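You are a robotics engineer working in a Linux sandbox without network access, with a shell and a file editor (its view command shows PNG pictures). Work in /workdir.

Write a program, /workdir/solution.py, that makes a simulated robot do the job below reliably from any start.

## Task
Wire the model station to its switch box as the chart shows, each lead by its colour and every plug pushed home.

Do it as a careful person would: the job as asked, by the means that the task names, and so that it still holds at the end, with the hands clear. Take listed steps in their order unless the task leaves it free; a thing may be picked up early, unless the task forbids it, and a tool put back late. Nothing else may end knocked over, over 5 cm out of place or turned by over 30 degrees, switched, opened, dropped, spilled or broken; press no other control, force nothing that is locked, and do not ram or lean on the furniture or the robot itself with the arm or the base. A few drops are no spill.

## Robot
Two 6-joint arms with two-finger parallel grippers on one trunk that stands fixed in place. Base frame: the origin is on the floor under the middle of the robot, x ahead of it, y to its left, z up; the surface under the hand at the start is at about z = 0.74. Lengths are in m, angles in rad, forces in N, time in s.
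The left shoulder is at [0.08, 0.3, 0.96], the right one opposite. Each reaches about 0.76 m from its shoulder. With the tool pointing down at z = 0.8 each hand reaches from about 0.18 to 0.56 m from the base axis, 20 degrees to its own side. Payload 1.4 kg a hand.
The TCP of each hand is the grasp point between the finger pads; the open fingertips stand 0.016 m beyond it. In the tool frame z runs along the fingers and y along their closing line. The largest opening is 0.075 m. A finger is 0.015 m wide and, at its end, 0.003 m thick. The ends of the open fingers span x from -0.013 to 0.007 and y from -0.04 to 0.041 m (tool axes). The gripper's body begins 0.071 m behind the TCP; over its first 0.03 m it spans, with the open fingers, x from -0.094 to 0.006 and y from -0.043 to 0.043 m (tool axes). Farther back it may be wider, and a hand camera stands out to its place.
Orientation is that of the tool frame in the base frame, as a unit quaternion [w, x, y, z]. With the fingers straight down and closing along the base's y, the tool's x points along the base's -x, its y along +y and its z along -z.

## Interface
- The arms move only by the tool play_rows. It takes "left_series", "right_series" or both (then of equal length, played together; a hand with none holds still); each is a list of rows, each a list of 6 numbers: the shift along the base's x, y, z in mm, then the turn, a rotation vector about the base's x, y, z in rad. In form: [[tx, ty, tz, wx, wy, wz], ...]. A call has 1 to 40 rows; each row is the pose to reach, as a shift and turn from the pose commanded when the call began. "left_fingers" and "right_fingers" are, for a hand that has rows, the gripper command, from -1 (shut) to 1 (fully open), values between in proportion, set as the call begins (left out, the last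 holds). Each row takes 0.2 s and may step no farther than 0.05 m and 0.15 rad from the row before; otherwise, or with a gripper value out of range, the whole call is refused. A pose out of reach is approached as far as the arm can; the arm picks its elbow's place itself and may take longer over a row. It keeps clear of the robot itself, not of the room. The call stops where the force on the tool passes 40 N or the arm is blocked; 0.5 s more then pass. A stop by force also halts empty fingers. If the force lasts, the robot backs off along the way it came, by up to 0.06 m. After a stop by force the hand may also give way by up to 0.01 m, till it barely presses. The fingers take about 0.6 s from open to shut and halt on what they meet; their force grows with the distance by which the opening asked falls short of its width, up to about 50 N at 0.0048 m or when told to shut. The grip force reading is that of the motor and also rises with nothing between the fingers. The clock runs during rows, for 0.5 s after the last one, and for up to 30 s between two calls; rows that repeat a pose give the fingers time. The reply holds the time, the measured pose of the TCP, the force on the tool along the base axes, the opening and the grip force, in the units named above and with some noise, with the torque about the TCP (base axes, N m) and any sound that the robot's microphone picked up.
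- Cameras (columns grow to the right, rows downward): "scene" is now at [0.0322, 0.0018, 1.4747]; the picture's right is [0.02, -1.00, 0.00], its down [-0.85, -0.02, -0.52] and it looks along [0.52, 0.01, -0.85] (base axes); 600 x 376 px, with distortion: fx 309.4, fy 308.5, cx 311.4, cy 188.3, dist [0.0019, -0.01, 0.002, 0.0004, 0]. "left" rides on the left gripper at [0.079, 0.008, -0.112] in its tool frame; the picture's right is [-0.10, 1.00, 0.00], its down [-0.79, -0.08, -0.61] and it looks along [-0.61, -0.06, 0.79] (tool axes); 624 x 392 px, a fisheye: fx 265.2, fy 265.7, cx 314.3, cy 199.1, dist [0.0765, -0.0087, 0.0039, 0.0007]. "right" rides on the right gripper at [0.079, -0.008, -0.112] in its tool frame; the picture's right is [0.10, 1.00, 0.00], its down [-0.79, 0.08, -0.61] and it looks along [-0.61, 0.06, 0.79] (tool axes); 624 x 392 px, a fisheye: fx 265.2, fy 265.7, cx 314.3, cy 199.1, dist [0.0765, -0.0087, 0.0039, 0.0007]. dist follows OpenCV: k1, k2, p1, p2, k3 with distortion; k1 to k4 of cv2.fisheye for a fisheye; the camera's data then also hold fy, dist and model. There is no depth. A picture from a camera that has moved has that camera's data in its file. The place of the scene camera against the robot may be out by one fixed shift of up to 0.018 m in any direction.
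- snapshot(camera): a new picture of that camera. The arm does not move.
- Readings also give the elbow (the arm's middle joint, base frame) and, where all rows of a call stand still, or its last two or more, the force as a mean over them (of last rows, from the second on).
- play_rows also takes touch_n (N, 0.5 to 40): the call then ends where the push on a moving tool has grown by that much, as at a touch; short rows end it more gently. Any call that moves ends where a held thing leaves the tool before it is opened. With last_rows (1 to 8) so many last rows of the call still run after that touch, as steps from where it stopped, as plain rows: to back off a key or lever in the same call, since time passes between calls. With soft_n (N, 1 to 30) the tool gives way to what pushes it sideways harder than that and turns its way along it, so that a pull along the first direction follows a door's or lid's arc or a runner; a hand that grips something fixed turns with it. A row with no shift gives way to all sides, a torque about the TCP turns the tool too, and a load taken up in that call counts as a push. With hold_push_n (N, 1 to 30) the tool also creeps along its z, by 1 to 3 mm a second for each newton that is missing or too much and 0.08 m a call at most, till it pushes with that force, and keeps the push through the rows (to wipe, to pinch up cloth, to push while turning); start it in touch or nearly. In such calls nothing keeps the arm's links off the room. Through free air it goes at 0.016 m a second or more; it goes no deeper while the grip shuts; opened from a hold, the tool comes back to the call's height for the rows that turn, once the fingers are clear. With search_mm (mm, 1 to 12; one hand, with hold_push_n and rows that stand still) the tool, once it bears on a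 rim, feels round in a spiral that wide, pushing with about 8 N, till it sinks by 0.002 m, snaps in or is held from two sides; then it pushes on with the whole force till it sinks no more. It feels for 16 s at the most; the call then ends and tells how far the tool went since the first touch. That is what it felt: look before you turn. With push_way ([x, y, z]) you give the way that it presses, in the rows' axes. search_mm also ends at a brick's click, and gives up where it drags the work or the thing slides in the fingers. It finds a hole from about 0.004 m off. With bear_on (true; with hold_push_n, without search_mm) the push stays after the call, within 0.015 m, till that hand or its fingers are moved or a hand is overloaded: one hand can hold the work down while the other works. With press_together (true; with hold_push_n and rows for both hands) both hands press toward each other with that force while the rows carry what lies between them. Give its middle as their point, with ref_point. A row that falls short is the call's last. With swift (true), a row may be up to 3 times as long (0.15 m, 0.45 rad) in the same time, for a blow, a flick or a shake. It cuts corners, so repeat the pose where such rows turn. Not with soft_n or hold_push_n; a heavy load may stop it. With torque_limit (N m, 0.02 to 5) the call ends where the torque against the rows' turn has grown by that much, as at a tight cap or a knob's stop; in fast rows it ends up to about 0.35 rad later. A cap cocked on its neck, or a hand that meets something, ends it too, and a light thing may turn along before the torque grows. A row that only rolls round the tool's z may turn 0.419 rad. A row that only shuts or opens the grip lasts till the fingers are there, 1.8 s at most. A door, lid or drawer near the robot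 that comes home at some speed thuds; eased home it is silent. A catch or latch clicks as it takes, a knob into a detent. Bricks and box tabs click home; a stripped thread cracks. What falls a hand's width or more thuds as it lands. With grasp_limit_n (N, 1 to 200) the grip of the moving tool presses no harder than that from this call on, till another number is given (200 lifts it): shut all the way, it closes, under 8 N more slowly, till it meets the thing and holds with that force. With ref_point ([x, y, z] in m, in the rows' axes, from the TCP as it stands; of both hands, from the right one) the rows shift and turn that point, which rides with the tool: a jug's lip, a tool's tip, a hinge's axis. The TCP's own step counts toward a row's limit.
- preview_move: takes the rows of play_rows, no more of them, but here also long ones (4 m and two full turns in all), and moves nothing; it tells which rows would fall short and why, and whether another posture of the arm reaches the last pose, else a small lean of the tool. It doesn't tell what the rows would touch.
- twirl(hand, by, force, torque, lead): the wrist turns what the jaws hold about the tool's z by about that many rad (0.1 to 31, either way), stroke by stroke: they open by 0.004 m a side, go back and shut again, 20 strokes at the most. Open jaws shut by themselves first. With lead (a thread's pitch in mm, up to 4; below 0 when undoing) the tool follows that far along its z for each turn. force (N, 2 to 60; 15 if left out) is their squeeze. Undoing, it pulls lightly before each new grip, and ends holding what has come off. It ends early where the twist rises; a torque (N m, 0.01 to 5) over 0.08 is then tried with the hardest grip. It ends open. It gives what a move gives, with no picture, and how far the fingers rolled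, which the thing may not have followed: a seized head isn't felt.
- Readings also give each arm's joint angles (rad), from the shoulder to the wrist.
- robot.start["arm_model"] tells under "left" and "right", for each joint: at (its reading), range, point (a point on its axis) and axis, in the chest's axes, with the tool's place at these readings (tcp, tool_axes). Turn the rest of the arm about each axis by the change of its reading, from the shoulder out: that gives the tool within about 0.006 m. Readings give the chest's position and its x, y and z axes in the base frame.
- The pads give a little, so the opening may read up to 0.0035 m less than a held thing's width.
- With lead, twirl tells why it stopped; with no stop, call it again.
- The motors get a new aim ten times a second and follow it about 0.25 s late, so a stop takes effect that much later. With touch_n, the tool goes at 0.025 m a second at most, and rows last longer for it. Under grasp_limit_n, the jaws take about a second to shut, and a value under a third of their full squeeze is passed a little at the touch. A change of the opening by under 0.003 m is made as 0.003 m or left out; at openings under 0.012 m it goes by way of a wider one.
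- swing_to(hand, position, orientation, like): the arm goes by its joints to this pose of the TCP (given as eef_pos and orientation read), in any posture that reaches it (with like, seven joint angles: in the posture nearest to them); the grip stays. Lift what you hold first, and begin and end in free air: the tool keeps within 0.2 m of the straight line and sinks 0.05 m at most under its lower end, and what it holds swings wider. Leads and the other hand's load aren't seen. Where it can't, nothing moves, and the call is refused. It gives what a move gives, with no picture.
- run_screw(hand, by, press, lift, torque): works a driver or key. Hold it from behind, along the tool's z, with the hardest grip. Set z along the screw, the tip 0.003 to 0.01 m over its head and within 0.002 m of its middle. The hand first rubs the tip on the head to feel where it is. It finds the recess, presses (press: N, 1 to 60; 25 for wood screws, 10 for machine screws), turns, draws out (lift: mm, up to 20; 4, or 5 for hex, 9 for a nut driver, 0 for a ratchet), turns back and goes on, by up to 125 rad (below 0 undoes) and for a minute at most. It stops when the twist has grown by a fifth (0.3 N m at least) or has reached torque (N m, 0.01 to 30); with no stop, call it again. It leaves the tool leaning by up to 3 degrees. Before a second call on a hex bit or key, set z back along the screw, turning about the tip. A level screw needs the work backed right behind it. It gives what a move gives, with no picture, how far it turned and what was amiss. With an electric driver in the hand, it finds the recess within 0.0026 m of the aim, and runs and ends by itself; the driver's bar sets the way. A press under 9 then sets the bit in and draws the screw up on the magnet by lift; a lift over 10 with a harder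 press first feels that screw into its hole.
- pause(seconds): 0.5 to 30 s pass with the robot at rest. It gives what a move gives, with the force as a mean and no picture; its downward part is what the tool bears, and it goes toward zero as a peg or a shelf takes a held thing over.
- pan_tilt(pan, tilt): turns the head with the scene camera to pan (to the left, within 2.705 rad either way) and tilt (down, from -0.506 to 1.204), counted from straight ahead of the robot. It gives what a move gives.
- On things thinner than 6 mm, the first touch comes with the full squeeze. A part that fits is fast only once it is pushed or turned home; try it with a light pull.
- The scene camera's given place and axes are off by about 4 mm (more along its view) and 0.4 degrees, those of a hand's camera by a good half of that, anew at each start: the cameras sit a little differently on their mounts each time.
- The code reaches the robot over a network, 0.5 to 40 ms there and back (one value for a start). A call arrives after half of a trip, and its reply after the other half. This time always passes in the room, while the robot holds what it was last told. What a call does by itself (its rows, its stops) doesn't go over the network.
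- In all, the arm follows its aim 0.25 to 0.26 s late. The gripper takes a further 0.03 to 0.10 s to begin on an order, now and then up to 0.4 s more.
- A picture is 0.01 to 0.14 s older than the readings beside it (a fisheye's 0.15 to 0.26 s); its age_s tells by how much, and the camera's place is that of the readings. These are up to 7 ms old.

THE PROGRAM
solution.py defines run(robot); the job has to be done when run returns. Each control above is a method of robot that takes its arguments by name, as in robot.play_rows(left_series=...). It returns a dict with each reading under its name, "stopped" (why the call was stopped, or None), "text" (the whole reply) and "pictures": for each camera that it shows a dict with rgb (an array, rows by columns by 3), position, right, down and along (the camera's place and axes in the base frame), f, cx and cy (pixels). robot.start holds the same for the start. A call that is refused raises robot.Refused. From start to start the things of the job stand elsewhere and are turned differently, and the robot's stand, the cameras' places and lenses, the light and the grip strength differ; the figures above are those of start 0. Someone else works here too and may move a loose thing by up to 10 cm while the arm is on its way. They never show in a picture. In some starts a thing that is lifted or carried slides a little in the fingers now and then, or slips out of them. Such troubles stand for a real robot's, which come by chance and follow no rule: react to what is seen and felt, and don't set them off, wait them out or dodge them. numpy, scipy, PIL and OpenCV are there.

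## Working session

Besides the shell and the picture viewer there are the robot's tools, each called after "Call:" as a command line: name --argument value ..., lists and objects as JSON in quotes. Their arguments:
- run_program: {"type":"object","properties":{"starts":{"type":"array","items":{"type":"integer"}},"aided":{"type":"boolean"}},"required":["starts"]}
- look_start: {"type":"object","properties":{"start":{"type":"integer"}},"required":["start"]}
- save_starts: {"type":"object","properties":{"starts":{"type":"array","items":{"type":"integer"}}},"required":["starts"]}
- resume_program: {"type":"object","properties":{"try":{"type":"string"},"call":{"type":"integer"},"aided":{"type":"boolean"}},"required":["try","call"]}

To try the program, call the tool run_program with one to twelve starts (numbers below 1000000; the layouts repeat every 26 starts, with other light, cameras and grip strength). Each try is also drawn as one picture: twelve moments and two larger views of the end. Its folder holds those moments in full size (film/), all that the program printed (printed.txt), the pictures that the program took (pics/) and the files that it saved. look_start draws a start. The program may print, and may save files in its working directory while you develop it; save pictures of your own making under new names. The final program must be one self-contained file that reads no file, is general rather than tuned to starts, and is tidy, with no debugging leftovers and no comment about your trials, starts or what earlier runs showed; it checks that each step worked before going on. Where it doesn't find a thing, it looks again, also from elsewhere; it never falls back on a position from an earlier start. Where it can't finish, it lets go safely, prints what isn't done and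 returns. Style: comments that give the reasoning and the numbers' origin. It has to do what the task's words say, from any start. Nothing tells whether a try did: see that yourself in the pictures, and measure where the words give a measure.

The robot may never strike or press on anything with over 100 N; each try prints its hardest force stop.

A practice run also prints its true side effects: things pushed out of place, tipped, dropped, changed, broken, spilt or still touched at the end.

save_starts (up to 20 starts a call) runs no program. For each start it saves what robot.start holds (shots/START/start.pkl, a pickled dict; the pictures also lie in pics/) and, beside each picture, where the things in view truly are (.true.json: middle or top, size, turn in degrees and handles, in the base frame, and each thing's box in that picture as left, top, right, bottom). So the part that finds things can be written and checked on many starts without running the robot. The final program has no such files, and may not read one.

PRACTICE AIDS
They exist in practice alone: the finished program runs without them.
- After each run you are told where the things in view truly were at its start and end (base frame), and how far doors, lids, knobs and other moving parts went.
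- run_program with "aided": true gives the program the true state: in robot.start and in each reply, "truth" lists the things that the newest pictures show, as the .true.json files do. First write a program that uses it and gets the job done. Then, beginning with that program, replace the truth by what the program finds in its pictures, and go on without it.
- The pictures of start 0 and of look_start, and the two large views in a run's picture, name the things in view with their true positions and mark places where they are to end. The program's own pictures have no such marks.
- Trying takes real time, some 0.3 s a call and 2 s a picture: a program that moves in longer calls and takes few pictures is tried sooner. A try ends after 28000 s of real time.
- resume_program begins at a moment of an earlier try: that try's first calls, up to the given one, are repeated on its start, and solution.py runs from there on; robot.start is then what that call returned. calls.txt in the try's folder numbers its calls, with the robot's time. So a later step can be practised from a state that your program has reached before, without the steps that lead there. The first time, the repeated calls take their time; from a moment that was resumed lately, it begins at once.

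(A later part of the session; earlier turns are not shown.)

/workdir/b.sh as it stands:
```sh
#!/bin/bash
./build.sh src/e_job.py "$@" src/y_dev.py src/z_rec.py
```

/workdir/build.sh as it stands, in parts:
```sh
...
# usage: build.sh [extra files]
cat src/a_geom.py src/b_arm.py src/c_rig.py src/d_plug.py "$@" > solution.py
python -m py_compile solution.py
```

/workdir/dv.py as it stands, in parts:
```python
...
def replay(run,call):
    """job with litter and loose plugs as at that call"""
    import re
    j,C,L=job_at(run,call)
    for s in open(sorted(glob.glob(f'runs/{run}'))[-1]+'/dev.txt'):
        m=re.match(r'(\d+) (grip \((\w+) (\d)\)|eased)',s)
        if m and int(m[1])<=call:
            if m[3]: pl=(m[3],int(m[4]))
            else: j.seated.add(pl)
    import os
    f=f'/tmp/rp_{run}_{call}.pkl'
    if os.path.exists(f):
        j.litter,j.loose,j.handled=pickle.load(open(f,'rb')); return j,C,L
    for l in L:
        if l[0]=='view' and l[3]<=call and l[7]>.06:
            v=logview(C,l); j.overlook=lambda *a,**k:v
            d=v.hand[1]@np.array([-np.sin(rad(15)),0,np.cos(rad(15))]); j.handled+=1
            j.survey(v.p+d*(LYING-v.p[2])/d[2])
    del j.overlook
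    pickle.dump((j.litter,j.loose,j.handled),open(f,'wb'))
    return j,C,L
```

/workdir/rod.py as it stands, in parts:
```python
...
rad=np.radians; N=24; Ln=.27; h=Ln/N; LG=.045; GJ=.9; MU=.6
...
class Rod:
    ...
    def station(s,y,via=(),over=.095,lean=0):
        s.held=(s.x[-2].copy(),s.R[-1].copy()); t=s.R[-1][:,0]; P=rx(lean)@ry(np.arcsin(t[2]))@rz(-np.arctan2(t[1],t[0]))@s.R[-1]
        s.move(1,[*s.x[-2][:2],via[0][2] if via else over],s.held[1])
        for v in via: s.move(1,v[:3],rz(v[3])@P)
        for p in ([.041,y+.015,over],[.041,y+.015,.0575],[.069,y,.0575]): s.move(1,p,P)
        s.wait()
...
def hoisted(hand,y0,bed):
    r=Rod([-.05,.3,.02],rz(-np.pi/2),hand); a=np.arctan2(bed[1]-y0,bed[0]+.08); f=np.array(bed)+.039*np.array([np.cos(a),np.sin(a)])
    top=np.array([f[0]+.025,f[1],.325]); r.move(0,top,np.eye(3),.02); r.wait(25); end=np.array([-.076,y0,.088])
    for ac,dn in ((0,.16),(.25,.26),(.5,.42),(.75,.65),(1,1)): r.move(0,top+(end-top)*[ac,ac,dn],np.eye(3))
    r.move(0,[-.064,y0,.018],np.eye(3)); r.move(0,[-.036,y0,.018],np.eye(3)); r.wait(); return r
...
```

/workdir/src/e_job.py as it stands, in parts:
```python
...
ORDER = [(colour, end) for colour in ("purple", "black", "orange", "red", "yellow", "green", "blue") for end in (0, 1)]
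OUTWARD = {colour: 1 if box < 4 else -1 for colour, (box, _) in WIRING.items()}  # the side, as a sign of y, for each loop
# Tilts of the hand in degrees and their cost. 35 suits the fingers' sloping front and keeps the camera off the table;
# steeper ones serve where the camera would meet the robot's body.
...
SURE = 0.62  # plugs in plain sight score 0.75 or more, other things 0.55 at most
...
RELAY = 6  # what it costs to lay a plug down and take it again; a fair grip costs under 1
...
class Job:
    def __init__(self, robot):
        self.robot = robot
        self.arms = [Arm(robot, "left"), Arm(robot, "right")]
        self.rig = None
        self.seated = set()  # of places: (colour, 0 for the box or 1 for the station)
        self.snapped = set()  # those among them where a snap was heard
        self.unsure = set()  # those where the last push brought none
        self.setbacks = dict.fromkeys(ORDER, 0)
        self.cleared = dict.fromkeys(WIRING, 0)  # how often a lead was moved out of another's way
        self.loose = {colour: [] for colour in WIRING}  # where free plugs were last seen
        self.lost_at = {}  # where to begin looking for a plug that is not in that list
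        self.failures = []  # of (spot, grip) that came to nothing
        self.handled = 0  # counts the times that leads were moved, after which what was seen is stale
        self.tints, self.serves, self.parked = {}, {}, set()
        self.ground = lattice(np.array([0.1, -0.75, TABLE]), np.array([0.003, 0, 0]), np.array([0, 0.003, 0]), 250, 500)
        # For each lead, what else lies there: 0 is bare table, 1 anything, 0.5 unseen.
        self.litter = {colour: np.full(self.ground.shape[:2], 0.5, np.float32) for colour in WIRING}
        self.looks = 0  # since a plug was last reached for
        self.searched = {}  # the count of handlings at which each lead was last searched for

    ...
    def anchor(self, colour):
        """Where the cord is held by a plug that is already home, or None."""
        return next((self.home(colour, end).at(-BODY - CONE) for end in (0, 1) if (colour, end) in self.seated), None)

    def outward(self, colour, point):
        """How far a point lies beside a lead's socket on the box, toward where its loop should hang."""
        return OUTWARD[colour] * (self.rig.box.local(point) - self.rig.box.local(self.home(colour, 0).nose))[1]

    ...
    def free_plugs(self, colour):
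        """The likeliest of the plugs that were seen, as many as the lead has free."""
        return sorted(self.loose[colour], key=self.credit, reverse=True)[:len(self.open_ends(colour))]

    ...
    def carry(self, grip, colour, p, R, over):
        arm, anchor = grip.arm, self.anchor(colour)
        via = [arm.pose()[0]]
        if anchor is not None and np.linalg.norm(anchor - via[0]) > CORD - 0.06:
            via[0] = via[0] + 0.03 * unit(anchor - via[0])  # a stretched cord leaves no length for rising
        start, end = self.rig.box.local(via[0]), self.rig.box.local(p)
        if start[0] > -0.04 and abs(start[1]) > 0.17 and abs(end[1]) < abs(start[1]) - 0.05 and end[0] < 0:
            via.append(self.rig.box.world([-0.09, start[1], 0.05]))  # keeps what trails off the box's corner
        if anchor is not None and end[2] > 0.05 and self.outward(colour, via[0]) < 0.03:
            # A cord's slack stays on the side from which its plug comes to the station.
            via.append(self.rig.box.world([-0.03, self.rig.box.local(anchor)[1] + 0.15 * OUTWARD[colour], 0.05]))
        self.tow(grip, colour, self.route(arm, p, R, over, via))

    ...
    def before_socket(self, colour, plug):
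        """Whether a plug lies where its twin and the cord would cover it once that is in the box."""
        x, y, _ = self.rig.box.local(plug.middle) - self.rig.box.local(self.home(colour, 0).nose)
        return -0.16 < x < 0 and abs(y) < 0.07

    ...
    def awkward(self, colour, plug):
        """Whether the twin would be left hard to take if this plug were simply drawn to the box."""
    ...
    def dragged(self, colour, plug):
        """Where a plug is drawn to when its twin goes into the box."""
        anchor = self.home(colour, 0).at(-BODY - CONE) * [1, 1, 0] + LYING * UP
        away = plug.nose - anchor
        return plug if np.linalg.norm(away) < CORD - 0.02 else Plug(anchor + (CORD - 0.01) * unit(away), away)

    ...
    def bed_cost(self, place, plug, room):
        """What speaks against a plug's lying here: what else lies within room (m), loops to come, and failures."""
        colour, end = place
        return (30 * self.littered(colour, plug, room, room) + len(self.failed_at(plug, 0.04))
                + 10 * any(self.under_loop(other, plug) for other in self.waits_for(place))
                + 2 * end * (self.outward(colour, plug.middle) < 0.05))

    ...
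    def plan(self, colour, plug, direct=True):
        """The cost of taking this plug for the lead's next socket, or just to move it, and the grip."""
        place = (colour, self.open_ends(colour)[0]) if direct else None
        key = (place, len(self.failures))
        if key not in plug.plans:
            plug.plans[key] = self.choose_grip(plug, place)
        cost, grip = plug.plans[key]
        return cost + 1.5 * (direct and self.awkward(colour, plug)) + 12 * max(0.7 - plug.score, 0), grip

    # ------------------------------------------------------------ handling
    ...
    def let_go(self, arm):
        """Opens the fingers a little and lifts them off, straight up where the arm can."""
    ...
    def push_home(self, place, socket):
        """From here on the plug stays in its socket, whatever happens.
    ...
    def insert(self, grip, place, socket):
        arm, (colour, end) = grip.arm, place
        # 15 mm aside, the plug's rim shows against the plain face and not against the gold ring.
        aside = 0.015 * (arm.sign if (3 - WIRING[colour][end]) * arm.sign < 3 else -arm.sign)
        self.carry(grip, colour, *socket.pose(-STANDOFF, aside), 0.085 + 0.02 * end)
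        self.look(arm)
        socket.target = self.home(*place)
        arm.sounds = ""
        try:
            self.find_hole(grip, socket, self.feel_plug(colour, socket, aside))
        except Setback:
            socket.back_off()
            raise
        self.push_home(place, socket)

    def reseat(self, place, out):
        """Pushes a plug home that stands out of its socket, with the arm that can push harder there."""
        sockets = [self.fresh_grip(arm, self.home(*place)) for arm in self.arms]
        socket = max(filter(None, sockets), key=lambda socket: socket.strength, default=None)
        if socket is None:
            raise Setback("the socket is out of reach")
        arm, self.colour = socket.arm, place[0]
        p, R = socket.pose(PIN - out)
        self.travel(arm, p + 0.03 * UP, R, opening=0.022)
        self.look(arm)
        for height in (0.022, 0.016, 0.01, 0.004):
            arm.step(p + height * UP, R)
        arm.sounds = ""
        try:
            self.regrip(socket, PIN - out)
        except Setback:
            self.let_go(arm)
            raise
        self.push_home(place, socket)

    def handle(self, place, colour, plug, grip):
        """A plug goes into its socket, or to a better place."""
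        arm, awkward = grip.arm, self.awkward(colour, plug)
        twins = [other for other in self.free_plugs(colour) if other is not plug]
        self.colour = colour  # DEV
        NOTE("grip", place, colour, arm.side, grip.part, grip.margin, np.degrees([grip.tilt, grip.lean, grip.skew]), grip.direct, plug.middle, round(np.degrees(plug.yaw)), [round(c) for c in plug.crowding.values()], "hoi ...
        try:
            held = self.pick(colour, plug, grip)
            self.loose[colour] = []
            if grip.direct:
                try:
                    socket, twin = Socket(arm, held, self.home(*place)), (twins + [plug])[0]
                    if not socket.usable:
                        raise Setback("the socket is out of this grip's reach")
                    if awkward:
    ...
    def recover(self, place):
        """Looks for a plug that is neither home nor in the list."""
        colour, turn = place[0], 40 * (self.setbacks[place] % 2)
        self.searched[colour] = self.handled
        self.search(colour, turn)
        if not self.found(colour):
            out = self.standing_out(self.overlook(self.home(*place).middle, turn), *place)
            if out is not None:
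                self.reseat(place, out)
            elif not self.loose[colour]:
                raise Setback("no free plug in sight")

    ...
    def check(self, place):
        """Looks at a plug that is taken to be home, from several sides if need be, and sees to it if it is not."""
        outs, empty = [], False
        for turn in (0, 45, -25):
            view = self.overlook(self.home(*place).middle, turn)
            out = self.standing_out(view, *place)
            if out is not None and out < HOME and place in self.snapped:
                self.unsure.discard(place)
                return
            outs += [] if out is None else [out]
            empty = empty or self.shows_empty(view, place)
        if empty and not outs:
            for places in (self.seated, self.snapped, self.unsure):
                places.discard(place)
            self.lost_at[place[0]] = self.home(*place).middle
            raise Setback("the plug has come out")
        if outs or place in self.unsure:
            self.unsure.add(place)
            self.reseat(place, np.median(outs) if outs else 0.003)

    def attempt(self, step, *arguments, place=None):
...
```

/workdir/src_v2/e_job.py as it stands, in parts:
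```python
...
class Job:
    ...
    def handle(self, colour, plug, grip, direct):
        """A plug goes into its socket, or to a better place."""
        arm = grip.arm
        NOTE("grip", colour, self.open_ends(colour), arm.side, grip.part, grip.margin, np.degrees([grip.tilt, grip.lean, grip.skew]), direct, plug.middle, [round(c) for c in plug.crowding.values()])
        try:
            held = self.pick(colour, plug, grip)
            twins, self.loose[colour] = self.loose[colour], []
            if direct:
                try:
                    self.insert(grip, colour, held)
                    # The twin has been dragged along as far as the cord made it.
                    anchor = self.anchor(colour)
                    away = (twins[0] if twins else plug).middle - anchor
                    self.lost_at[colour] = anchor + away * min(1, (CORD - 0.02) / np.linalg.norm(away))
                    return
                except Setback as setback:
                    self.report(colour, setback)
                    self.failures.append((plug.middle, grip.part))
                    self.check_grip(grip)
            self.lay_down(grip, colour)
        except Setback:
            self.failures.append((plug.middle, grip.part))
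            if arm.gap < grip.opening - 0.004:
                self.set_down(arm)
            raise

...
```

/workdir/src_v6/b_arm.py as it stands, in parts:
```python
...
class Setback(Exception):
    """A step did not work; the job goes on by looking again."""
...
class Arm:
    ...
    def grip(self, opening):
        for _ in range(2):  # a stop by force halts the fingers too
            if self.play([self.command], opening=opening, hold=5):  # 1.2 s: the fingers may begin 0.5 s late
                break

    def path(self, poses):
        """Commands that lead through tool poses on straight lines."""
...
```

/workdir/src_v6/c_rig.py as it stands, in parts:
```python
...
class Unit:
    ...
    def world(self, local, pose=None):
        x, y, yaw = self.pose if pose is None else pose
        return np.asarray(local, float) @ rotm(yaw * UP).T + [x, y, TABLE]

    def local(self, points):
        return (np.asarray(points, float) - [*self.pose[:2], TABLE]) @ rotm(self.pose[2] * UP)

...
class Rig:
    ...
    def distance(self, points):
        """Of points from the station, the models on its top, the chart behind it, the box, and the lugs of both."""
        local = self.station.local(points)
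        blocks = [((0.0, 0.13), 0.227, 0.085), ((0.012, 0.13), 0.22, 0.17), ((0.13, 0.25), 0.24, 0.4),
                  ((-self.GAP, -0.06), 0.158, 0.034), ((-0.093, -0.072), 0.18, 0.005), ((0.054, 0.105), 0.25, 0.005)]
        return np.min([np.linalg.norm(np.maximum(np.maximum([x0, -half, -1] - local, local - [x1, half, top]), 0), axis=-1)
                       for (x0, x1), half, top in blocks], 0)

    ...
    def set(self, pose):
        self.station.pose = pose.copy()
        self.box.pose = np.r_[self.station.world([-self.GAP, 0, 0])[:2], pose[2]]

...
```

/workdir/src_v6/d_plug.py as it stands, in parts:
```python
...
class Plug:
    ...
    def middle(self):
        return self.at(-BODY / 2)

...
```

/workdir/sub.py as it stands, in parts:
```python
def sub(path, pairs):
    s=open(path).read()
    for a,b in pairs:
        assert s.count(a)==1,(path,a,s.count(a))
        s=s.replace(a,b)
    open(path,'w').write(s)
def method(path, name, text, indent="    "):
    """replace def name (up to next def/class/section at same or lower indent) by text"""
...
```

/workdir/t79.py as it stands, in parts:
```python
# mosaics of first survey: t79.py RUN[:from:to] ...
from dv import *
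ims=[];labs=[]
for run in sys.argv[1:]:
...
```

View /workdir/v/a.png

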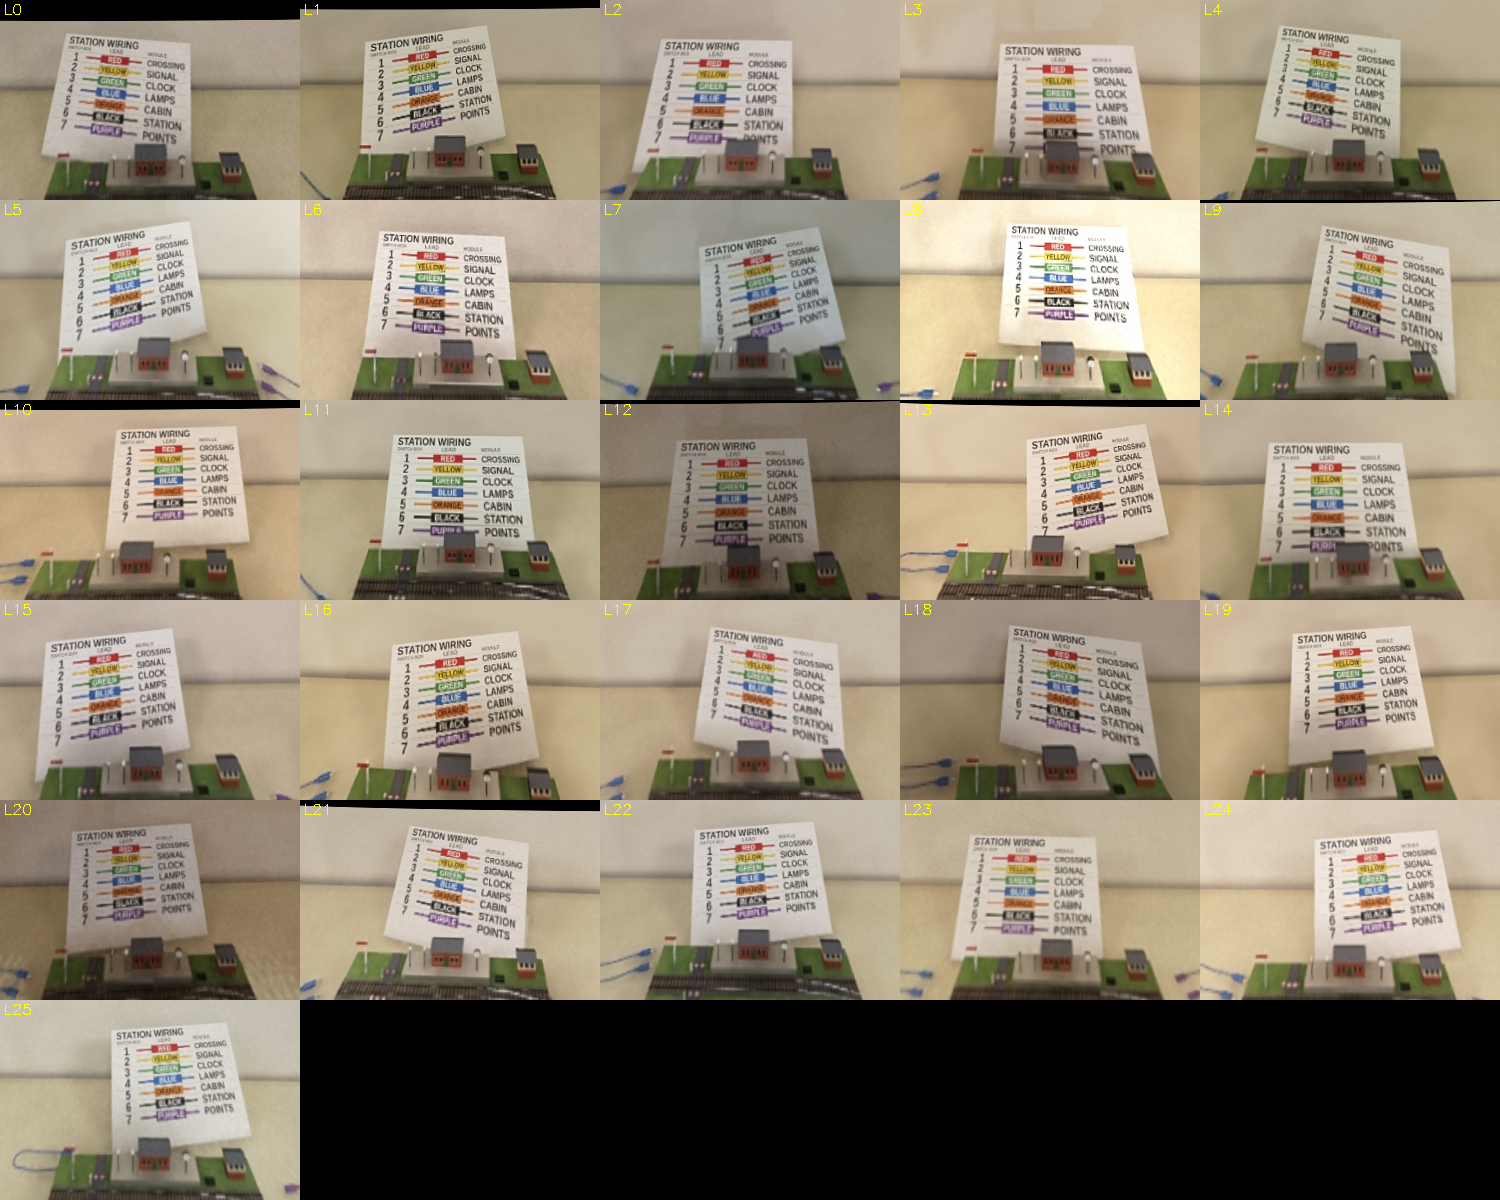

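```bash
cd /workdir && cat sub.py && python - <<'E'
from sub import *
sub('src/c_rig.py',[("((0.13, 0.25), 0.24, 0.4)","((0.13, 0.45), 0.18, 0.4)")])
E
cat > t96.py <<'E'
from dv import *
import os
run=sys.argv[1]; call=int(sys.argv[2])
if os.path.exists(f'/tmp/rp_{run}_{call}.pkl') and len(sys.argv)>4: os.remove(f'/tmp/rp_{run}_{call}.pkl')
j,C,L=replay(run,call)
for c in sys.argv[3].split(','):
    for p in j.loose[c]:
        t=time.time(); cost,g=j.plan(c,p)
        print(c,j.rig.station.local(p.middle),round(np.degrees(p.yaw)),round(p.score,2),round(cost,1),g and (g.arm.side,g.part,np.degrees([g.tilt,g.lean,g.skew]),g.direct,g.margin),j.awkward(c,p),round(time.time()-t,1))
E
python t96.py 021_start25 56 blue,red,yellow,green,purple,black,orange new
```

```text
def sub(path, pairs):
    s=open(path).read()
    for a,b in pairs:
        assert s.count(a)==1,(path,a,s.count(a))
        s=s.replace(a,b)
    open(path,'w').write(s)
def method(path, name, text, indent="    "):
    """replace def name (up to next def/class/section at same or lower indent) by text"""
    import re
    s=open(path).read()
    m=list(re.finditer(rf"^{indent}def {name}\(.*?(?=^(?:{indent})?(?:def |class |@|# -----)|\Z)", s, re.S|re.M))
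    assert len(m)==1,(name,len(m))
    old=m[0].group(0); tail=old[len(old.rstrip("\n")):]
    open(path,'w').write(s[:m[0].start()]+(text.strip("\n")+tail if text else "")+s[m[0].end():])
blue [0.1443 0.2333 0.0061] -93 0.95 10.1 ('left', 'cord', array([35., 10.,  0.]), False, 0.008) True 1.5
blue [0.1814 0.2369 0.006 ] -93 0.95 12.2 ('left', 'cord', array([35., 20.,  0.]), False, 0.008) True 1.9
red [-0.1462  0.1982  0.006 ] -90 0.94 1.7 ('left', 'body', array([25.,  0.,  0.]), True, 0.008) True 0.2
red [-0.1864  0.1984  0.006 ] -90 0.92 0.2 ('left', 'body', array([25.,  0.,  0.]), True, 0.008) False 0.0
yellow [-0.1459  0.2693  0.0061] -107 0.98 4.9 ('left', 'body', array([25.,  0.,  0.]), True, 0.0045) True 0.2
yellow [-0.1838  0.2817  0.006 ] -107 0.98 9.2 ('left', 'body', array([25.,  0.,  0.]), True, 0.0045) True 0.0
green [-0.0004  0.277   0.006 ] -73 1.0 1.7 ('left', 'body', array([25.,  0.,  0.]), True, 0.008) True 0.2
green [-0.039   0.2662  0.006 ] -73 0.99 0.2 ('left', 'body', array([25.,  0.,  0.]), True, 0.008) False 0.0
purple [ 0.0831 -0.3496  0.006 ] 101 0.99 0.6 ('right', 'body', array([ 15.,   0., -10.]), True, 0.008) False 0.3
purple [ 0.1218 -0.3414  0.006 ] 105 0.99 2.8 ('right', 'body', array([ 15., -10., -10.]), True, 0.008) True 0.1
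black [-0.1281 -0.2873  0.006 ] 88 0.73 4.4 ('right', 'body', array([25.,  0.,  0.]), True, 0.008) True 0.2
black [-0.1699 -0.2853  0.006 ] 87 0.48 9.2 ('right', 'body', array([25.,  0.,  0.]), True, 0.008) True 0.0
orange [-0.1804 -0.1856  0.006 ] 121 0.94 1.9 ('right', 'body', array([ 25.,   0., -10.]), True, 0.008) True 0.2
orange [-0.1463 -0.1642  0.006 ] 120 0.93 1.9 ('right', 'body', array([15.,  0.,  0.]), True, 0.008) True 0.0
```

```bash
cd /workdir && for r in 23 24 94; do echo == $r; grep -B1 -A3 -E "grip \(red 0" runs/021_start$r/dev.txt | grep -E "options|grip|bed" | cut -c1-200;  grep -E "bed \(red" runs/021_start$r/dev.txt | cut -c1-200; done; python t79.py 021_start23 021_start24 021_start94 021_start97
```

```text
== 23
414 options ((yellow 6.4) (yellow 5.7))
414 grip (red 0) yellow left body 0.008 [35.0 0.0 0.0] False [0.4378 0.2349 0.7460] -95 (0 0 1 1 0 0) 
440 options ((yellow 5.7))
440 grip (red 0) yellow left body 0.008 [35.0 0.0 0.0] False [0.4771 0.2350 0.7460] -89 (0 0 1 2 0 0) 
469 options ((red 1.2) (red 1.2))
469 grip (red 0) red left body 0.008 [35.0 0.0 0.0] True [0.3484 0.1997 0.7460] -98 (0 0 1 1 0 0) hoist
482 bed (red 1) ([0.3240 0.2260 0.7460] 72.09) 0.05212
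== 24
433 options ((red 1.2) (red 1.2))
433 grip (red 0) red left body 0.008 [35.0 0.0 0.0] True [0.3757 0.1770 0.7460] -99 (0 0 1 1 0 0) hoist
446 bed (red 1) ([0.3265 0.2238 0.7460] 71.43) 0.08514
== 94
541 options ((red 3) (red 100.7))
541 grip (red 0) red left body 0.008 [0.0 -10.0 0.0] True [0.2134 0.3762 0.7460] -78 (0 0 1 1 0 0) hoist
554 bed (red 1) ([0.2255 0.3187 0.7460] 64.67) 1.925
```

View /workdir/v/a.png

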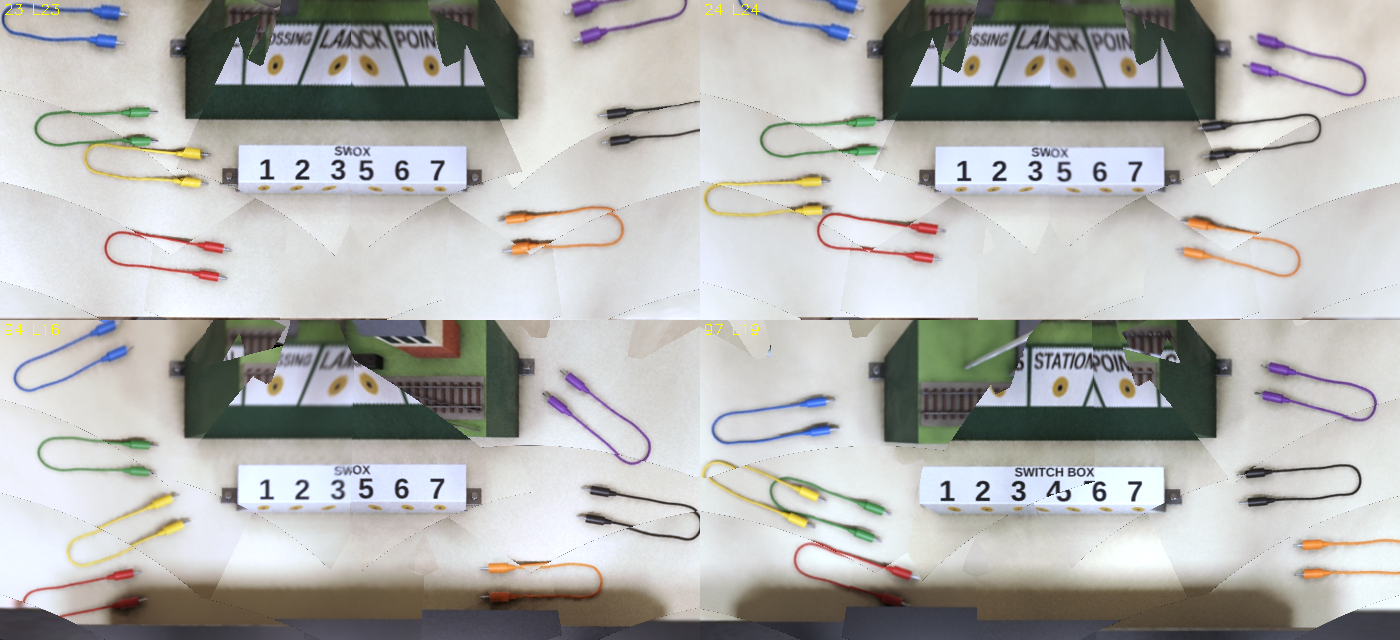

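```bash
cd /workdir && cat rod.py; cat t93.py
```

```text
import numpy as np, cv2
from scipy.spatial.transform import Rotation as Ro
rad=np.radians; N=24; Ln=.27; h=Ln/N; LG=.045; GJ=.9; MU=.6
def rz(a): return Ro.from_rotvec([0,0,a]).as_matrix()
def rx(a): return Ro.from_rotvec([a,0,0]).as_matrix()
def ry(a): return Ro.from_rotvec([0,a,0]).as_matrix()
def skew(v):
    S=np.zeros(v.shape[:-1]+(3,3)); S[...,2,1],S[...,0,2],S[...,1,0]=v.T; return S-np.swapaxes(S,-1,-2)
class Rod:
    # box frame; plug frames have x along the pin; hand=+1: twin on plug 0's left
    def __init__(s,p0,P0,hand):
        k=np.zeros(N+1); k[N//2-3:N//2+4]=[.4,1,1,1,1,1,.4]; k*=-hand*np.pi/k.sum()
        s.w0=np.outer(k,[0,0,1]); s.p0,s.P0=np.array(p0,float),P0
        s.R=np.array([P0@rz(np.pi+a) for a in np.cumsum(k)])  # last = twin
        s.len=np.r_[np.full(N,h),.03]; s.held=None; s.x=s.nodes(); s.roll=2.0
    def nodes(s): return s.p0+np.cumsum(s.R[:,:,0]*s.len[:,None],0)
    def relax(s,its=8):
        old,Rold=s.x.copy(),s.R.copy(); n=N+1; w=np.r_[np.full(N,h),.15]/LG**3; w[-2]+=.08/LG**3
        rr=np.r_[np.full(N-1,.0018),.006,.006]
        for _ in range(its):
            x=s.nodes(); A=np.concatenate([(s.P0@rz(np.pi))[None],s.R[:-1]])
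            om=Ro.from_matrix(np.swapaxes(A,1,2)@s.R).as_rotvec(); S=skew(om)
            Jw=(np.eye(3)-S/2+S@S/12)@np.swapaxes(A,1,2); K=np.array([GJ,1,1])/h
            D=np.zeros((n,3,n,3)); i=np.arange(n); D[i,:,i,:]=Jw; D[i[1:],:,i[:-1],:]=-Jw[1:]
            D=D.reshape(3*n,3*n); Kf=np.tile(K,n); H=D.T*Kf@D; g=D.T@(Kf*(om-s.w0).ravel())
            F=np.outer(w,[0,0,1.]); C=np.zeros((n,3,3)); kc=3e6
            for lo,hi in (([-1,-1,-1],[1,1,0]),([0,-.158,-1],[.0445,.158,.0334]),([.105,-.227,-1],[.3,.227,.085])):
                d=x-np.clip(x,lo,hi); dist=np.linalg.norm(d,axis=1); e=np.c_[x-lo,hi-x]; m=e.argmin(1)
                nn=np.where(dist[:,None]>0,d/(dist[:,None]+1e-12),np.r_[-np.eye(3),np.eye(3)][m]); pen=rr-np.where(dist>0,dist,-e.min(1))
                fn=kc*.0002*np.logaddexp(0,pen/.0002); F-=fn[:,None]*nn; NN=nn[:,:,None]*nn[:,None]; C+=(kc/(1+np.exp(-np.clip(pen/.0004,-30,30))))[:,None,None]*NN
                T=np.eye(3)-NN; sl=(T@(x-old)[...,None])[...,0]; c=MU*np.minimum(fn,4*w)/(np.linalg.norm(sl,axis=1)+.0004)
                F+=c[:,None]*sl; C+=c[:,None,None]*T
                if hi[2]==0 and s.held is None:
                    t=s.R[-1][:,0]; a=Ro.from_matrix(s.R[-1]@Rold[-1].T).as_rotvec()@t; c=s.roll*(pen[-1]>-.001)/(abs(a)+.005); g[-3:]+=c*a*t; H[-3:,-3:]+=c*np.outer(t,t)
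            if s.held is not None:
                F[-2]+=1e7*(x[-2]-s.held[0]); C[-2]+=1e7*np.eye(3); g[-3:]+=1e4*Ro.from_matrix(s.R[-1]@s.held[1].T).as_rotvec(); H[-3:,-3:]+=1e4*np.eye(3)
            B=-skew(s.R[:,:,0]*s.len[:,None]); Fs=np.cumsum(F[::-1],0)[::-1]; Cs=np.cumsum(C[::-1],0)[::-1]
            g+=(np.swapaxes(B,1,2)@Fs[...,None]).ravel()
            H+=np.einsum('iba,ijbc,jcd->iajd',B,Cs[np.maximum.outer(i,i)],B,optimize=True).reshape(3*n,3*n)
            H+=np.diag(np.repeat(.3+np.minimum(np.linalg.norm(Fs,axis=1)*s.len,60)*.5,3))
            d=-np.linalg.solve(H,g).reshape(n,3); d*=min(1,.3/np.abs(d).max())
            s.R=Ro.from_rotvec(d).as_matrix()@s.R
        s.x=s.nodes()
    def move(s,end,p,P,step=.01):
        a,A=(s.p0,s.P0) if end==0 else s.held; v=Ro.from_matrix(P@A.T).as_rotvec(); p=np.array(p,float)
        n=int(max(np.linalg.norm(p-a)/step,np.linalg.norm(v)/.15))+1
        for k in range(1,n+1):
            q=(a+(p-a)*k/n,Ro.from_rotvec(v*k/n).as_matrix()@A)
            if end==0: s.p0,s.P0=q
            else: s.held=q
            s.relax()
    def wait(s,n=10):
        for _ in range(n): s.relax()
    def station(s,y,via=(),over=.095,lean=0):
        s.held=(s.x[-2].copy(),s.R[-1].copy()); t=s.R[-1][:,0]; P=rx(lean)@ry(np.arcsin(t[2]))@rz(-np.arctan2(t[1],t[0]))@s.R[-1]
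        s.move(1,[*s.x[-2][:2],via[0][2] if via else over],s.held[1])
        for v in via: s.move(1,v[:3],rz(v[3])@P)
        for p in ([.041,y+.015,over],[.041,y+.015,.0575],[.069,y,.0575]): s.move(1,p,P)
        s.wait()
def draw(shapes,yc,label):
    im=np.full((200,180,3),255,np.uint8); px=lambda p:np.int32(np.c_[(yc+.16-p[:,1]),(.12-p[:,0])]/.0016)
    cv2.rectangle(im,*map(tuple,px(np.array([[0,.158],[.0445,-.158]])).tolist()),(200,200,200),-1)
    for k in range(-3,4): cv2.circle(im,tuple(px(np.array([[0,k*.042]]))[0].tolist()),3,(0,180,220),-1)
    for x,c in zip(shapes,[(0,160,0),None]):
        u=px(x)
        for a,b,z in zip(u,u[1:],x[1:,2]): cv2.line(im,tuple(a.tolist()),tuple(b.tolist()),c or (int(min(255,z*4000)),0,255-int(min(255,z*4000))),1 if c else 2,cv2.LINE_AA)
    cv2.putText(im,label,(2,12),0,.4,(0,0,0)); cv2.rectangle(im,(0,0),(179,199),(0,0,0)); return im
def hoisted(hand,y0,bed):
    r=Rod([-.05,.3,.02],rz(-np.pi/2),hand); a=np.arctan2(bed[1]-y0,bed[0]+.08); f=np.array(bed)+.039*np.array([np.cos(a),np.sin(a)])
    top=np.array([f[0]+.025,f[1],.325]); r.move(0,top,np.eye(3),.02); r.wait(25); end=np.array([-.076,y0,.088])
    for ac,dn in ((0,.16),(.25,.26),(.5,.42),(.75,.65),(1,1)): r.move(0,top+(end-top)*[ac,ac,dn],np.eye(3))
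    r.move(0,[-.064,y0,.018],np.eye(3)); r.move(0,[-.036,y0,.018],np.eye(3)); r.wait(); return r
def direct(hand,y0,at):
    r=Rod([*at,.006],rz(-np.pi/2),hand); r.wait(3); r.move(0,[*at,.08],r.P0)
    if at[0]>-.04: r.move(0,[-.11,at[1],.08],rz(-np.pi/4))
    for p in ([-.064,y0,.08],[-.064,y0,.018],[-.036,y0,.018]): r.move(0,p,np.eye(3))
    r.wait(); return r
from rod import *
import rod,copy,sys
L={'red':(.126,.124),'yel':(.084,.186),'ora':(.042,.186),'bla':(.084,0),'gre':(.042,-.062)}
def bad(r,y0):
    x=r.x[:-2]; m=(x[:,0]<.003)&(x[:,0]>-.07)
    return 'X' if (x[m,1]<y0-.022).any() else '.'
for c,(y0,y1) in L.items():
  for hand in (1,-1):
    out={k:'' for k in ('plain','via','lean')}
    for rod.LG,rod.GJ in ((.055,1.5),(.065,.9),(.065,2.),(.075,1.2)):
        for kind,bed in [(hoisted,b) for b in ((-.1,y0+.11),(-.08,y0+.2),(.02,.22),(-.1,y0-.15))]+[(direct,(-.1,.22)),(direct,(0.,.3))]:
            r0=kind(hand,y0,bed)
            for k,o in dict(plain={},via=dict(via=[(-.02,y0+.15,.07,.3),(.04,y0+.1,.07,-.3)]),lean=dict(lean=rad(-25))).items():
                r=copy.deepcopy(r0); r.station(y1,**o); out[k]+=bad(r,y0)
        for k in out: out[k]+=' '
    print(c,f'{hand:2d}',out,flush=True)
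```

```bash
cd /workdir && cat > t97.py <<'E'
from rod import *
import rod,copy,sys
y0,y1=.126,.124
def bad(r,y0):
    x=r.x[:-2]; m=(x[:,0]<.003)&(x[:,0]>-.07)
    return 'X' if (x[m,1]<y0-.022).any() else '.'
beds=[(-.1,.24),(-.09,.32),(-.04,.26),(-.04,.33),(0,.24),(0,.3),(.04,.22),(.04,.28),(.08,.24),(-.1,0),(-.06,-.04)]
for bed in beds[int(sys.argv[1])::2]:
    out={k:'' for k in ('plain','via','lean','lean+')}
    for rod.LG,rod.GJ in ((.055,1.5),(.065,.9),(.065,2.),(.075,1.2)):
            r0=hoisted(-1,y0,bed)
            for k,o in dict(plain={},via=dict(via=[(-.02,y0+.15,.07,.3),(.04,y0+.1,.07,-.3)]),lean=dict(lean=rad(-25)),**{'lean+':dict(lean=rad(25))}).items():
                r=copy.deepcopy(r0); r.station(y1,**o); out[k]+=bad(r,y0)
    print(bed,out,flush=True)
E
export OMP_NUM_THREADS=1 OPENBLAS_NUM_THREADS=1; time (python t97.py 0 & python t97.py 1; wait)
```

```text
(-0.1, 0.24) {'plain': '.XXX', 'via': '.XXX', 'lean': '.XXX', 'lean+': '.XXX'}
(-0.09, 0.32) {'plain': '..XX', 'via': '....', 'lean': '..XX', 'lean+': '..XX'}
(-0.04, 0.26) {'plain': '..XX', 'via': '..XX', 'lean': '..XX', 'lean+': '..XX'}
(-0.04, 0.33) {'plain': '..XX', 'via': '....', 'lean': '..XX', 'lean+': '..XX'}
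(0, 0.24) {'plain': '..XX', 'via': '..XX', 'lean': '..XX', 'lean+': '..XX'}
(0, 0.3) {'plain': '..XX', 'via': '....', 'lean': '..XX', 'lean+': '..XX'}
(0.04, 0.22) {'plain': '..XX', 'via': '..X.', 'lean': '..XX', 'lean+': '..XX'}
(0.04, 0.28) {'plain': '..XX', 'via': '....', 'lean': '..XX', 'lean+': '..XX'}
(0.08, 0.24) {'plain': '...X', 'via': '....', 'lean': '...X', 'lean+': '....'}
(-0.1, 0) {'plain': 'XXXX', 'via': '.XXX', 'lean': 'XXXX', 'lean+': 'XXXX'}
(-0.06, -0.04) {'plain': 'XXXX', 'via': '.XXX', 'lean': 'XXXX', 'lean+': 'XXXX'}
real	0m42.743s
user	1m20.018s
sys	0m0.065s
```

```bash
cd /workdir && for r in runs/019_* runs/020_* runs/021_*; do echo "$r L$(( ${r##*start} % 26 )) $(grep -E 'grip \(red [01]\) red|bed \(red' $r/dev.txt | sed -E 's/^[0-9]+ //; s/grip \(red (.)\) red [a-z]+ ([a-z]+) [0-9.]+ \[[^]]*\] (.)[a-z]+ \[([^ ]+) ([^ ]+) [^]]*\] (-?[0-9]+) \([^)]*\)/\1\3(\4,\5,\6)/; s/bed \(red .\) \(\[([^ ]+) ([^ ]+) [^]]*\] (-?[0-9]+).*/bed(\1,\2,\3)/' | tr '\n' ' ' | cut -c1-200)"; done | grep -E "L(8|16|19) "; python t79.py 019_start34 019_start42 019_start45 020_start60 020_start68 020_start71
```

```text
runs/019_start34 L8 0T(0.2325,0.1512,-81) hoist bed(0.4339,0.2764,44) 1T(0.4180,0.2490,37)  
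runs/019_start42 L16 0F(0.2102,0.3763,-78)  bed(0.2277,0.2692,90) 0F(0.2249,0.2726,116)  bed(0.2277,0.2692,90) 0F(0.2244,0.2644,113)  bed(0.2277,0.2692,90) 0F(0.2213,0.2660,112)  bed(0.2277,0.2692,90) 0F(0.2224,0.2649,112
runs/019_start45 L19 
runs/020_start60 L8 0T(0.2351,0.1469,-81) hoist bed(0.2379,-0.0471,-62) 1T(0.2501,-0.0513,-36)  bed(0.3557,0.1642,-30) 1T(0.3639,0.1637,16)  
runs/020_start68 L16 0T(0.2121,0.3774,-77) hoist bed(0.2239,0.3189,64) 1T(0.2156,0.3468,49)  
runs/020_start71 L19 0T(0.2426,0.1507,-111) hoist bed(0.2744,0.3002,57) 1T(0.2787,0.2981,54)  
runs/021_start94 L16 0T(0.2134,0.3762,-78) hoist bed(0.2255,0.3187,64) 1T(0.2179,0.3405,46)  
runs/021_start97 L19 0T(0.2420,0.1496,-111) hoist bed(0.2741,0.3006,57) 1T(0.2936,0.3000,55)  
```

```bash
cd /workdir && cat > t98.py <<'E'
from rod import *
import rod,copy,sys
L={'red':(.126,.124),'yel':(.084,.186),'bla':(.084,0),'gre':(.042,-.062),'blu':(0,.062)}
def bad(r,y0):
    x=r.x[:-2]; m=(x[:,0]<.003)&(x[:,0]>-.07)
    return 'X' if (x[m,1]<y0-.022).any() else '.'
hand=int(sys.argv[1])
for c in ('red','bla','gre'):
    y0,y1=L[c]
    V=dict(plain={},one=dict(via=[(-.03,y0+.15,.1,.3)]),via=dict(via=[(-.02,y0+.15,.07,.3),(.04,y0+.1,.07,-.3)]),hi=dict(via=[(-.02,y0+.15,.1,.4),(.04,y0+.1,.1,.2)]),far=dict(via=[(.0,y0+.2,.1,.4),(.04,y0+.1,.1,.2)]),far1=dict(via=[(.04,y0+.18,.1,.3)]),far1lo=dict(via=[(.04,y0+.18,.07,.3)],over=.07))
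    out={k:'' for k in V}
    for rod.LG,rod.GJ in ((.065,.9),(.065,2.),(.075,1.2)):
        for kind,bed in [(hoisted,b) for b in ((-.1,y0+.11),(-.08,y0+.2),(.02,.22),(-.1,y0-.15))]+[(direct,(-.1,.22)),(direct,(0.,.3))]:
            r0=kind(hand,y0,bed)
            for k,o in V.items():
                r=copy.deepcopy(r0); r.station(y1,**o); out[k]+=bad(r,y0)
        for k in out: out[k]+=' '
    print(c,f'{hand:2d}',out,flush=True)
E
export OMP_NUM_THREADS=1 OPENBLAS_NUM_THREADS=1; time (python t98.py 1 & python t98.py -1; wait)
```

```text
red  1 {'plain': '...... ...... ...... ', 'one': '...... ...... ...... ', 'via': '...... ...... ...... ', 'hi': '...... ...... ...... ', 'far': '...... ...... ...... ', 'far1': '...... ...... ...... ', 'far1lo': '...... ...... ...... '}
red -1 {'plain': 'X..XX. XXXXXX XXXXXX ', 'one': 'X..XX. XXXXXX XXXXXX ', 'via': 'X..XX. X.XXXX X.XXXX ', 'hi': 'X..XX. XXXXXX X.XXXX ', 'far': 'X..XX. XXXXXX X.XXXX ', 'far1': 'X..XX. XXXXXX X.XXXX ', 'far1lo': '...... ...... X.XXXX '}
bla  1 {'plain': 'XXXXXX X..X.. XXXXXX ', 'one': 'XXX.XX ...... XXXXXX ', 'via': '...... ...... XXXXXX ', 'hi': '...... ...... XXXXXX ', 'far': '...... ...... XXXXXX ', 'far1': '...... ...... XXXXXX ', 'far1lo': 'XXXXXX XXXXXX ...X.. '}
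bla -1 {'plain': 'XXXXXX XXXXXX XXXXXX ', 'one': 'XXXXXX XXXXXX XXXXXX ', 'via': 'XXXXXX XXXXXX XXXXXX ', 'hi': 'XXXXXX XXXXXX XXXXXX ', 'far': 'XXXXXX XXXXXX XXXXXX ', 'far1': 'XXXXXX XXXXXX XXXXXX ', 'far1lo': 'XXXXXX XXXXXX XXXXXX '}
gre  1 {'plain': 'XXXXXX XX.XX. XXXXXX ', 'one': 'XXXXXX ...... XXXXXX ', 'via': 'XXXXXX ...... XXXXXX ', 'hi': 'XXXXXX ...... XXXXXX ', 'far': 'XXXXXX ...... XXXXXX ', 'far1': 'XXXXXX ...... XXXXXX ', 'far1lo': 'XXXXXX XXXXXX ...X.. '}
gre -1 {'plain': 'XXXXXX XXXXXX XXXXXX ', 'one': 'XXXXXX XXXXXX XXXXXX ', 'via': 'XXXXXX XXXXXX XXXXXX ', 'hi': 'XX.XXX XXXXXX XXXXXX ', 'far': 'XX.XXX XXXXXX XXXXXX ', 'far1': 'XX.XXX XXXXXX XXXXXX ', 'far1lo': 'XXXXXX XXXXXX XXXXXX '}
real	2m56.300s
user	5m41.734s
sys	0m0.085s
```

```bash
cd /workdir && python - <<'E'
from sub import *
P='src/e_job.py'
method(P,'awkward','''
    def twin(self, colour, plug):
        """The lead's other plug, if it lies free and in plain sight."""
        return next((other for other in self.free_plugs(colour) if other is not plug and other.score > SURE), None)

    def wrong_end(self, colour, plug):
        """A cord keeps the U that it lies in: whether that would open inward with this plug in the box."""
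        twin = self.twin(colour, plug)
        return (twin is not None and plug.axis @ twin.axis > 0
                and np.cross(plug.axis + twin.axis, twin.middle - plug.middle)[2] * OUTWARD[colour] < 0)

    def awkward(self, colour, plug):
        """Whether the twin would be left hard to take if this plug were simply drawn to the box."""
        twin = self.twin(colour, plug)
        if twin is None:
            return self.anchor(colour) is None
        # The black lead runs inward to the station; left as it lay, its loop would flip over onto the empty sockets.
        # Within 0.3 m of the robot, a tilted hand has no room for its camera.
        return (colour == "black" or self.wrong_end(colour, plug) or plug.axis @ twin.axis < 0.7 or twin.middle[0] < 0.3
                or self.before_socket(colour, twin) or self.bed_cost((colour, 1), self.dragged(colour, twin), 0.03) > 3)
''')
sub(P,[('''        return cost + 1.5 * (direct and self.awkward(colour, plug)) + 12 * max(0.7 - plug.score, 0), grip
''','''        if direct:
            cost += 1.5 * self.awkward(colour, plug) + (RELAY + 1) * (colour in FLIPPING and self.wrong_end(colour, plug))
        return cost + 12 * max(0.7 - plug.score, 0), grip
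'''),
('''# Tilts of the hand in degrees''','''FLIPPING = ("purple", "black", "red", "green")  # their sockets on the station do not draw their loops outward
# Tilts of the hand in degrees'''),
('''        self.setbacks = dict.fromkeys(ORDER, 0)
        self.cleared''','''        self.twisted = set()  # the leads that went into the box by their wrong end
        self.setbacks = dict.fromkeys(ORDER, 0)
        self.cleared'''),
('''        if anchor is not None and end[2] > 0.05 and self.outward(colour, via[0]) < 0.03:
            # A cord's slack stays on the side from which its plug comes to the station.
            via.append(self.rig.box.world([-0.03, self.rig.box.local(anchor)[1] + 0.15 * OUTWARD[colour], 0.05]))
''','''        if anchor is not None and end[2] > 0.05:
            # A cord's slack stays on the side from which its plug comes to the station.
            y = self.rig.box.local(anchor)[1]
            if self.outward(colour, via[0]) < 0.03:
                via.append(self.rig.box.world([-0.03, y + 0.15 * OUTWARD[colour], 0.05]))
            if colour in self.twisted and abs(y) > 0.1:
                # The outermost cords can be led in low, where the table holds them against their twist.
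                via, over = via + [self.rig.box.world([0.04, y + 0.17 * OUTWARD[colour], 0.05])], 0.075
'''),
('''        twins = [other for other in self.free_plugs(colour) if other is not plug]
        self.colour''','''        twins = [other for other in self.free_plugs(colour) if other is not plug]
        if grip.direct and self.wrong_end(colour, plug):
            self.twisted.add(colour)
        self.colour'''),
('''        """Pushes a plug home that stands out of its socket, with the arm that can push harder there."""''',
'''        """Pushes a plug home that stands out of its socket, with the stronger arm; False if the fingers find none."""'''),
('''        except Setback:
            self.let_go(arm)
            raise
        self.push_home(place, socket)
''','''        except Setback:
            if arm.shut and arm.gap < 0.006:  # a cord at the most
                self.let_go(arm)
                return False
            self.let_go(arm)
            raise
        self.push_home(place, socket)
        return True
'''),
('''        if empty and not outs:
            for places in''','''        if outs or place in self.unsure and not empty:
            self.unsure.add(place)
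            empty = not self.reseat(place, np.median(outs) if outs else 0.003)
        if empty and not outs:
            for places in'''),
('''            raise Setback("the plug has come out")
        if outs or place in self.unsure:
            self.unsure.add(place)
            self.reseat(place, np.median(outs) if outs else 0.003)
''','''            raise Setback("the plug has come out")
'''),
('''            if out is not None:
                self.reseat(place, out)
            elif not self.loose[colour]:''','''            if (out is None or not self.reseat(place, out)) and not self.loose[colour]:'''),
])
E
cat b.sh src/y_dev.py src/z_rec.py; ./b.sh; python lint.py | grep -v unused; for r in 23 94; do python t96.py 021_start$r 56 red,green,purple,black; done
```

```text
#!/bin/bash
./build.sh src/e_job.py "$@" src/y_dev.py src/z_rec.py


LOG = []
def TRACE(arm, q):
    LOG.append(("move", arm.side, q.copy(), arm.q.copy(), len(arm.robot.calls) - 1))
    r = arm.reply
    if r["stopped"] or "out of reach" in r["text"]:
        print("STOP", len(arm.robot.calls), [l for l in r["text"].split("\n") if "stopped" in l or "reach" in l])
def SEEN(job, arm, v):
    v.call = len(job.robot.calls) - 1
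    LOG.append(("view", "", arm.side, v.call, v.p, v.R, arm.pose(), arm.gap, job.tints[arm], job.robot.last.get("truth"), job.rig.state, v.tracked, getattr(v, "fit", None)))
def HELD(job, arm, v, colour, held, tag):
    LOG.append(("held", tag, colour, v.call, held.nose.copy(), held.axis.copy()))
def NOTE(*a):
    def f(x):
        if isinstance(x, (float, np.floating)): return "%.4g" % x
        if isinstance(x, (list, tuple)): return "(" + " ".join(f(y) for y in x) + ")"
        if isinstance(x, np.ndarray): return "[" + " ".join(("%.4f" if np.abs(x).max() < 1.001 else "%.1f") % y for y in x) + "]"
        return str(x)
    print(len(_REC[0].calls), *[f(x) for x in a], flush=True)
def _truth(job, colour):
    return [(np.array(t["centre"]), t["tilt"]) for t in job.robot.last.get("truth") or [] if colour + " plug" in t["name"]] or ""
Job.truth = _truth
_REC = []


import pickle as _pk, traceback as _tb
np.set_printoptions(precision=4, suppress=True, linewidth=200)
CAP = 2400
class _Cap(BaseException): pass
class _Rec:
    def __init__(s, robot):
        s.robot, s.calls, s.start, s.Refused, s.n, s.last = robot, [], robot.start, robot.Refused, 0, robot.start
    def __getattr__(s, name):
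        def call(**k):
            r = getattr(s.robot, name)(**k)
            d = dict(r)
            if d.get("pictures"):
                for c, p in d["pictures"].items():
                    cv2.imwrite(f"im{len(s.calls):05d}.webp", np.asarray(p["rgb"], np.uint8)[..., ::-1], [cv2.IMWRITE_WEBP_QUALITY, 101])
                d["pictures"] = {c: {**p, "rgb": None} for c, p in d["pictures"].items()}
            s.calls.append((name, k, d))
            if name == 'snapshot': s.last = r
            if (r.get("time_s") or 0) > CAP: raise _Cap()
            return r
        return call
_run = run
def run(robot):
    rec = _Rec(robot); _REC.append(rec)
    import sys, io
    out, sys.stdout = sys.stdout, open("dev.txt", "w")
    try:
        _run(rec)
    except _Cap:
        print("!CAP")
    except Exception:
        print(_tb.format_exc()); raise
    finally:
        sys.stdout.close(); sys.stdout = out
        print("".join(l for l in open("dev.txt") if l.startswith("!"))[-120:])
        _pk.dump((dict(robot.start), rec.calls, globals().get("LOG")), open("log.pkl", "wb"))
never used: []
red [-0.1823  0.1927  0.006 ] -99 0.91 8.2 ('left', 'body', array([35.,  0.,  0.]), True, 0.008) True 0.1
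red [-0.2216  0.1991  0.006 ] -98 0.9 1.2 ('left', 'body', array([35.,  0.,  0.]), True, 0.008) True 0.1
green [-0.0343  0.3009  0.006 ] -94 0.8 13.2 ('left', 'body', array([35.,  0.,  0.]), True, 0.008) True 0.1
green [0.006  0.3071 0.006 ] -89 0.46 11.5 ('left', 'body', array([35.,  0.,  0.]), True, 0.008) True 0.0
purple [ 0.1141 -0.3367  0.006 ] 106 0.99 4.7 ('right', 'body', array([ 25., -20., -10.]), True, 0.008) True 0.5
purple [ 0.1521 -0.3226  0.006 ] 109 0.97 13.6 ('right', 'body', array([ -7., -20.,   0.]), True, 0.008) True 0.4
black [-0.0312 -0.3752  0.006 ] 100 0.73 1.7 ('right', 'body', array([ 31.,   0., -10.]), True, 0.008) True 0.1
black [ 0.0062 -0.3702  0.006 ] 99 0.67 8.8 ('right', 'body', array([ 35.,   0., -10.]), True, 0.008) True 0.0
red [-0.1934  0.3195  0.006 ] -77 0.89 10.5 ('left', 'body', array([ -7., -10.,   0.]), True, 0.008) True 0.4
red [-0.2325  0.3123  0.006 ] -76 0.66 100.9 None True 7.4
green [-0.0511  0.2979  0.006 ] -89 0.99 1.3 ('left', 'body', array([-7.,  0.,  0.]), True, 0.008) False 0.4
green [-0.0114  0.295   0.006 ] -90 0.98 13.8 ('left', 'body', array([ -7.,  10., -20.]), True, 0.008) True 0.1
purple [ 0.0778 -0.3096  0.006 ] 50 0.99 10.3 ('right', 'body', array([ 0., 10.,  0.]), True, 0.008) True 0.4
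purple [ 0.0453 -0.2845  0.0062] 56 0.98 4.7 ('right', 'body', array([  0.,  20., -20.]), True, 0.008) False 0.2
black [-0.1154 -0.34    0.006 ] 83 0.53 4.4 ('right', 'body', array([0., 0., 0.]), True, 0.008) True 0.4
black [-0.0762 -0.347   0.006 ] 83 0.52 4.5 ('right', 'body', array([0., 0., 0.]), True, 0.008) True 0.0
```

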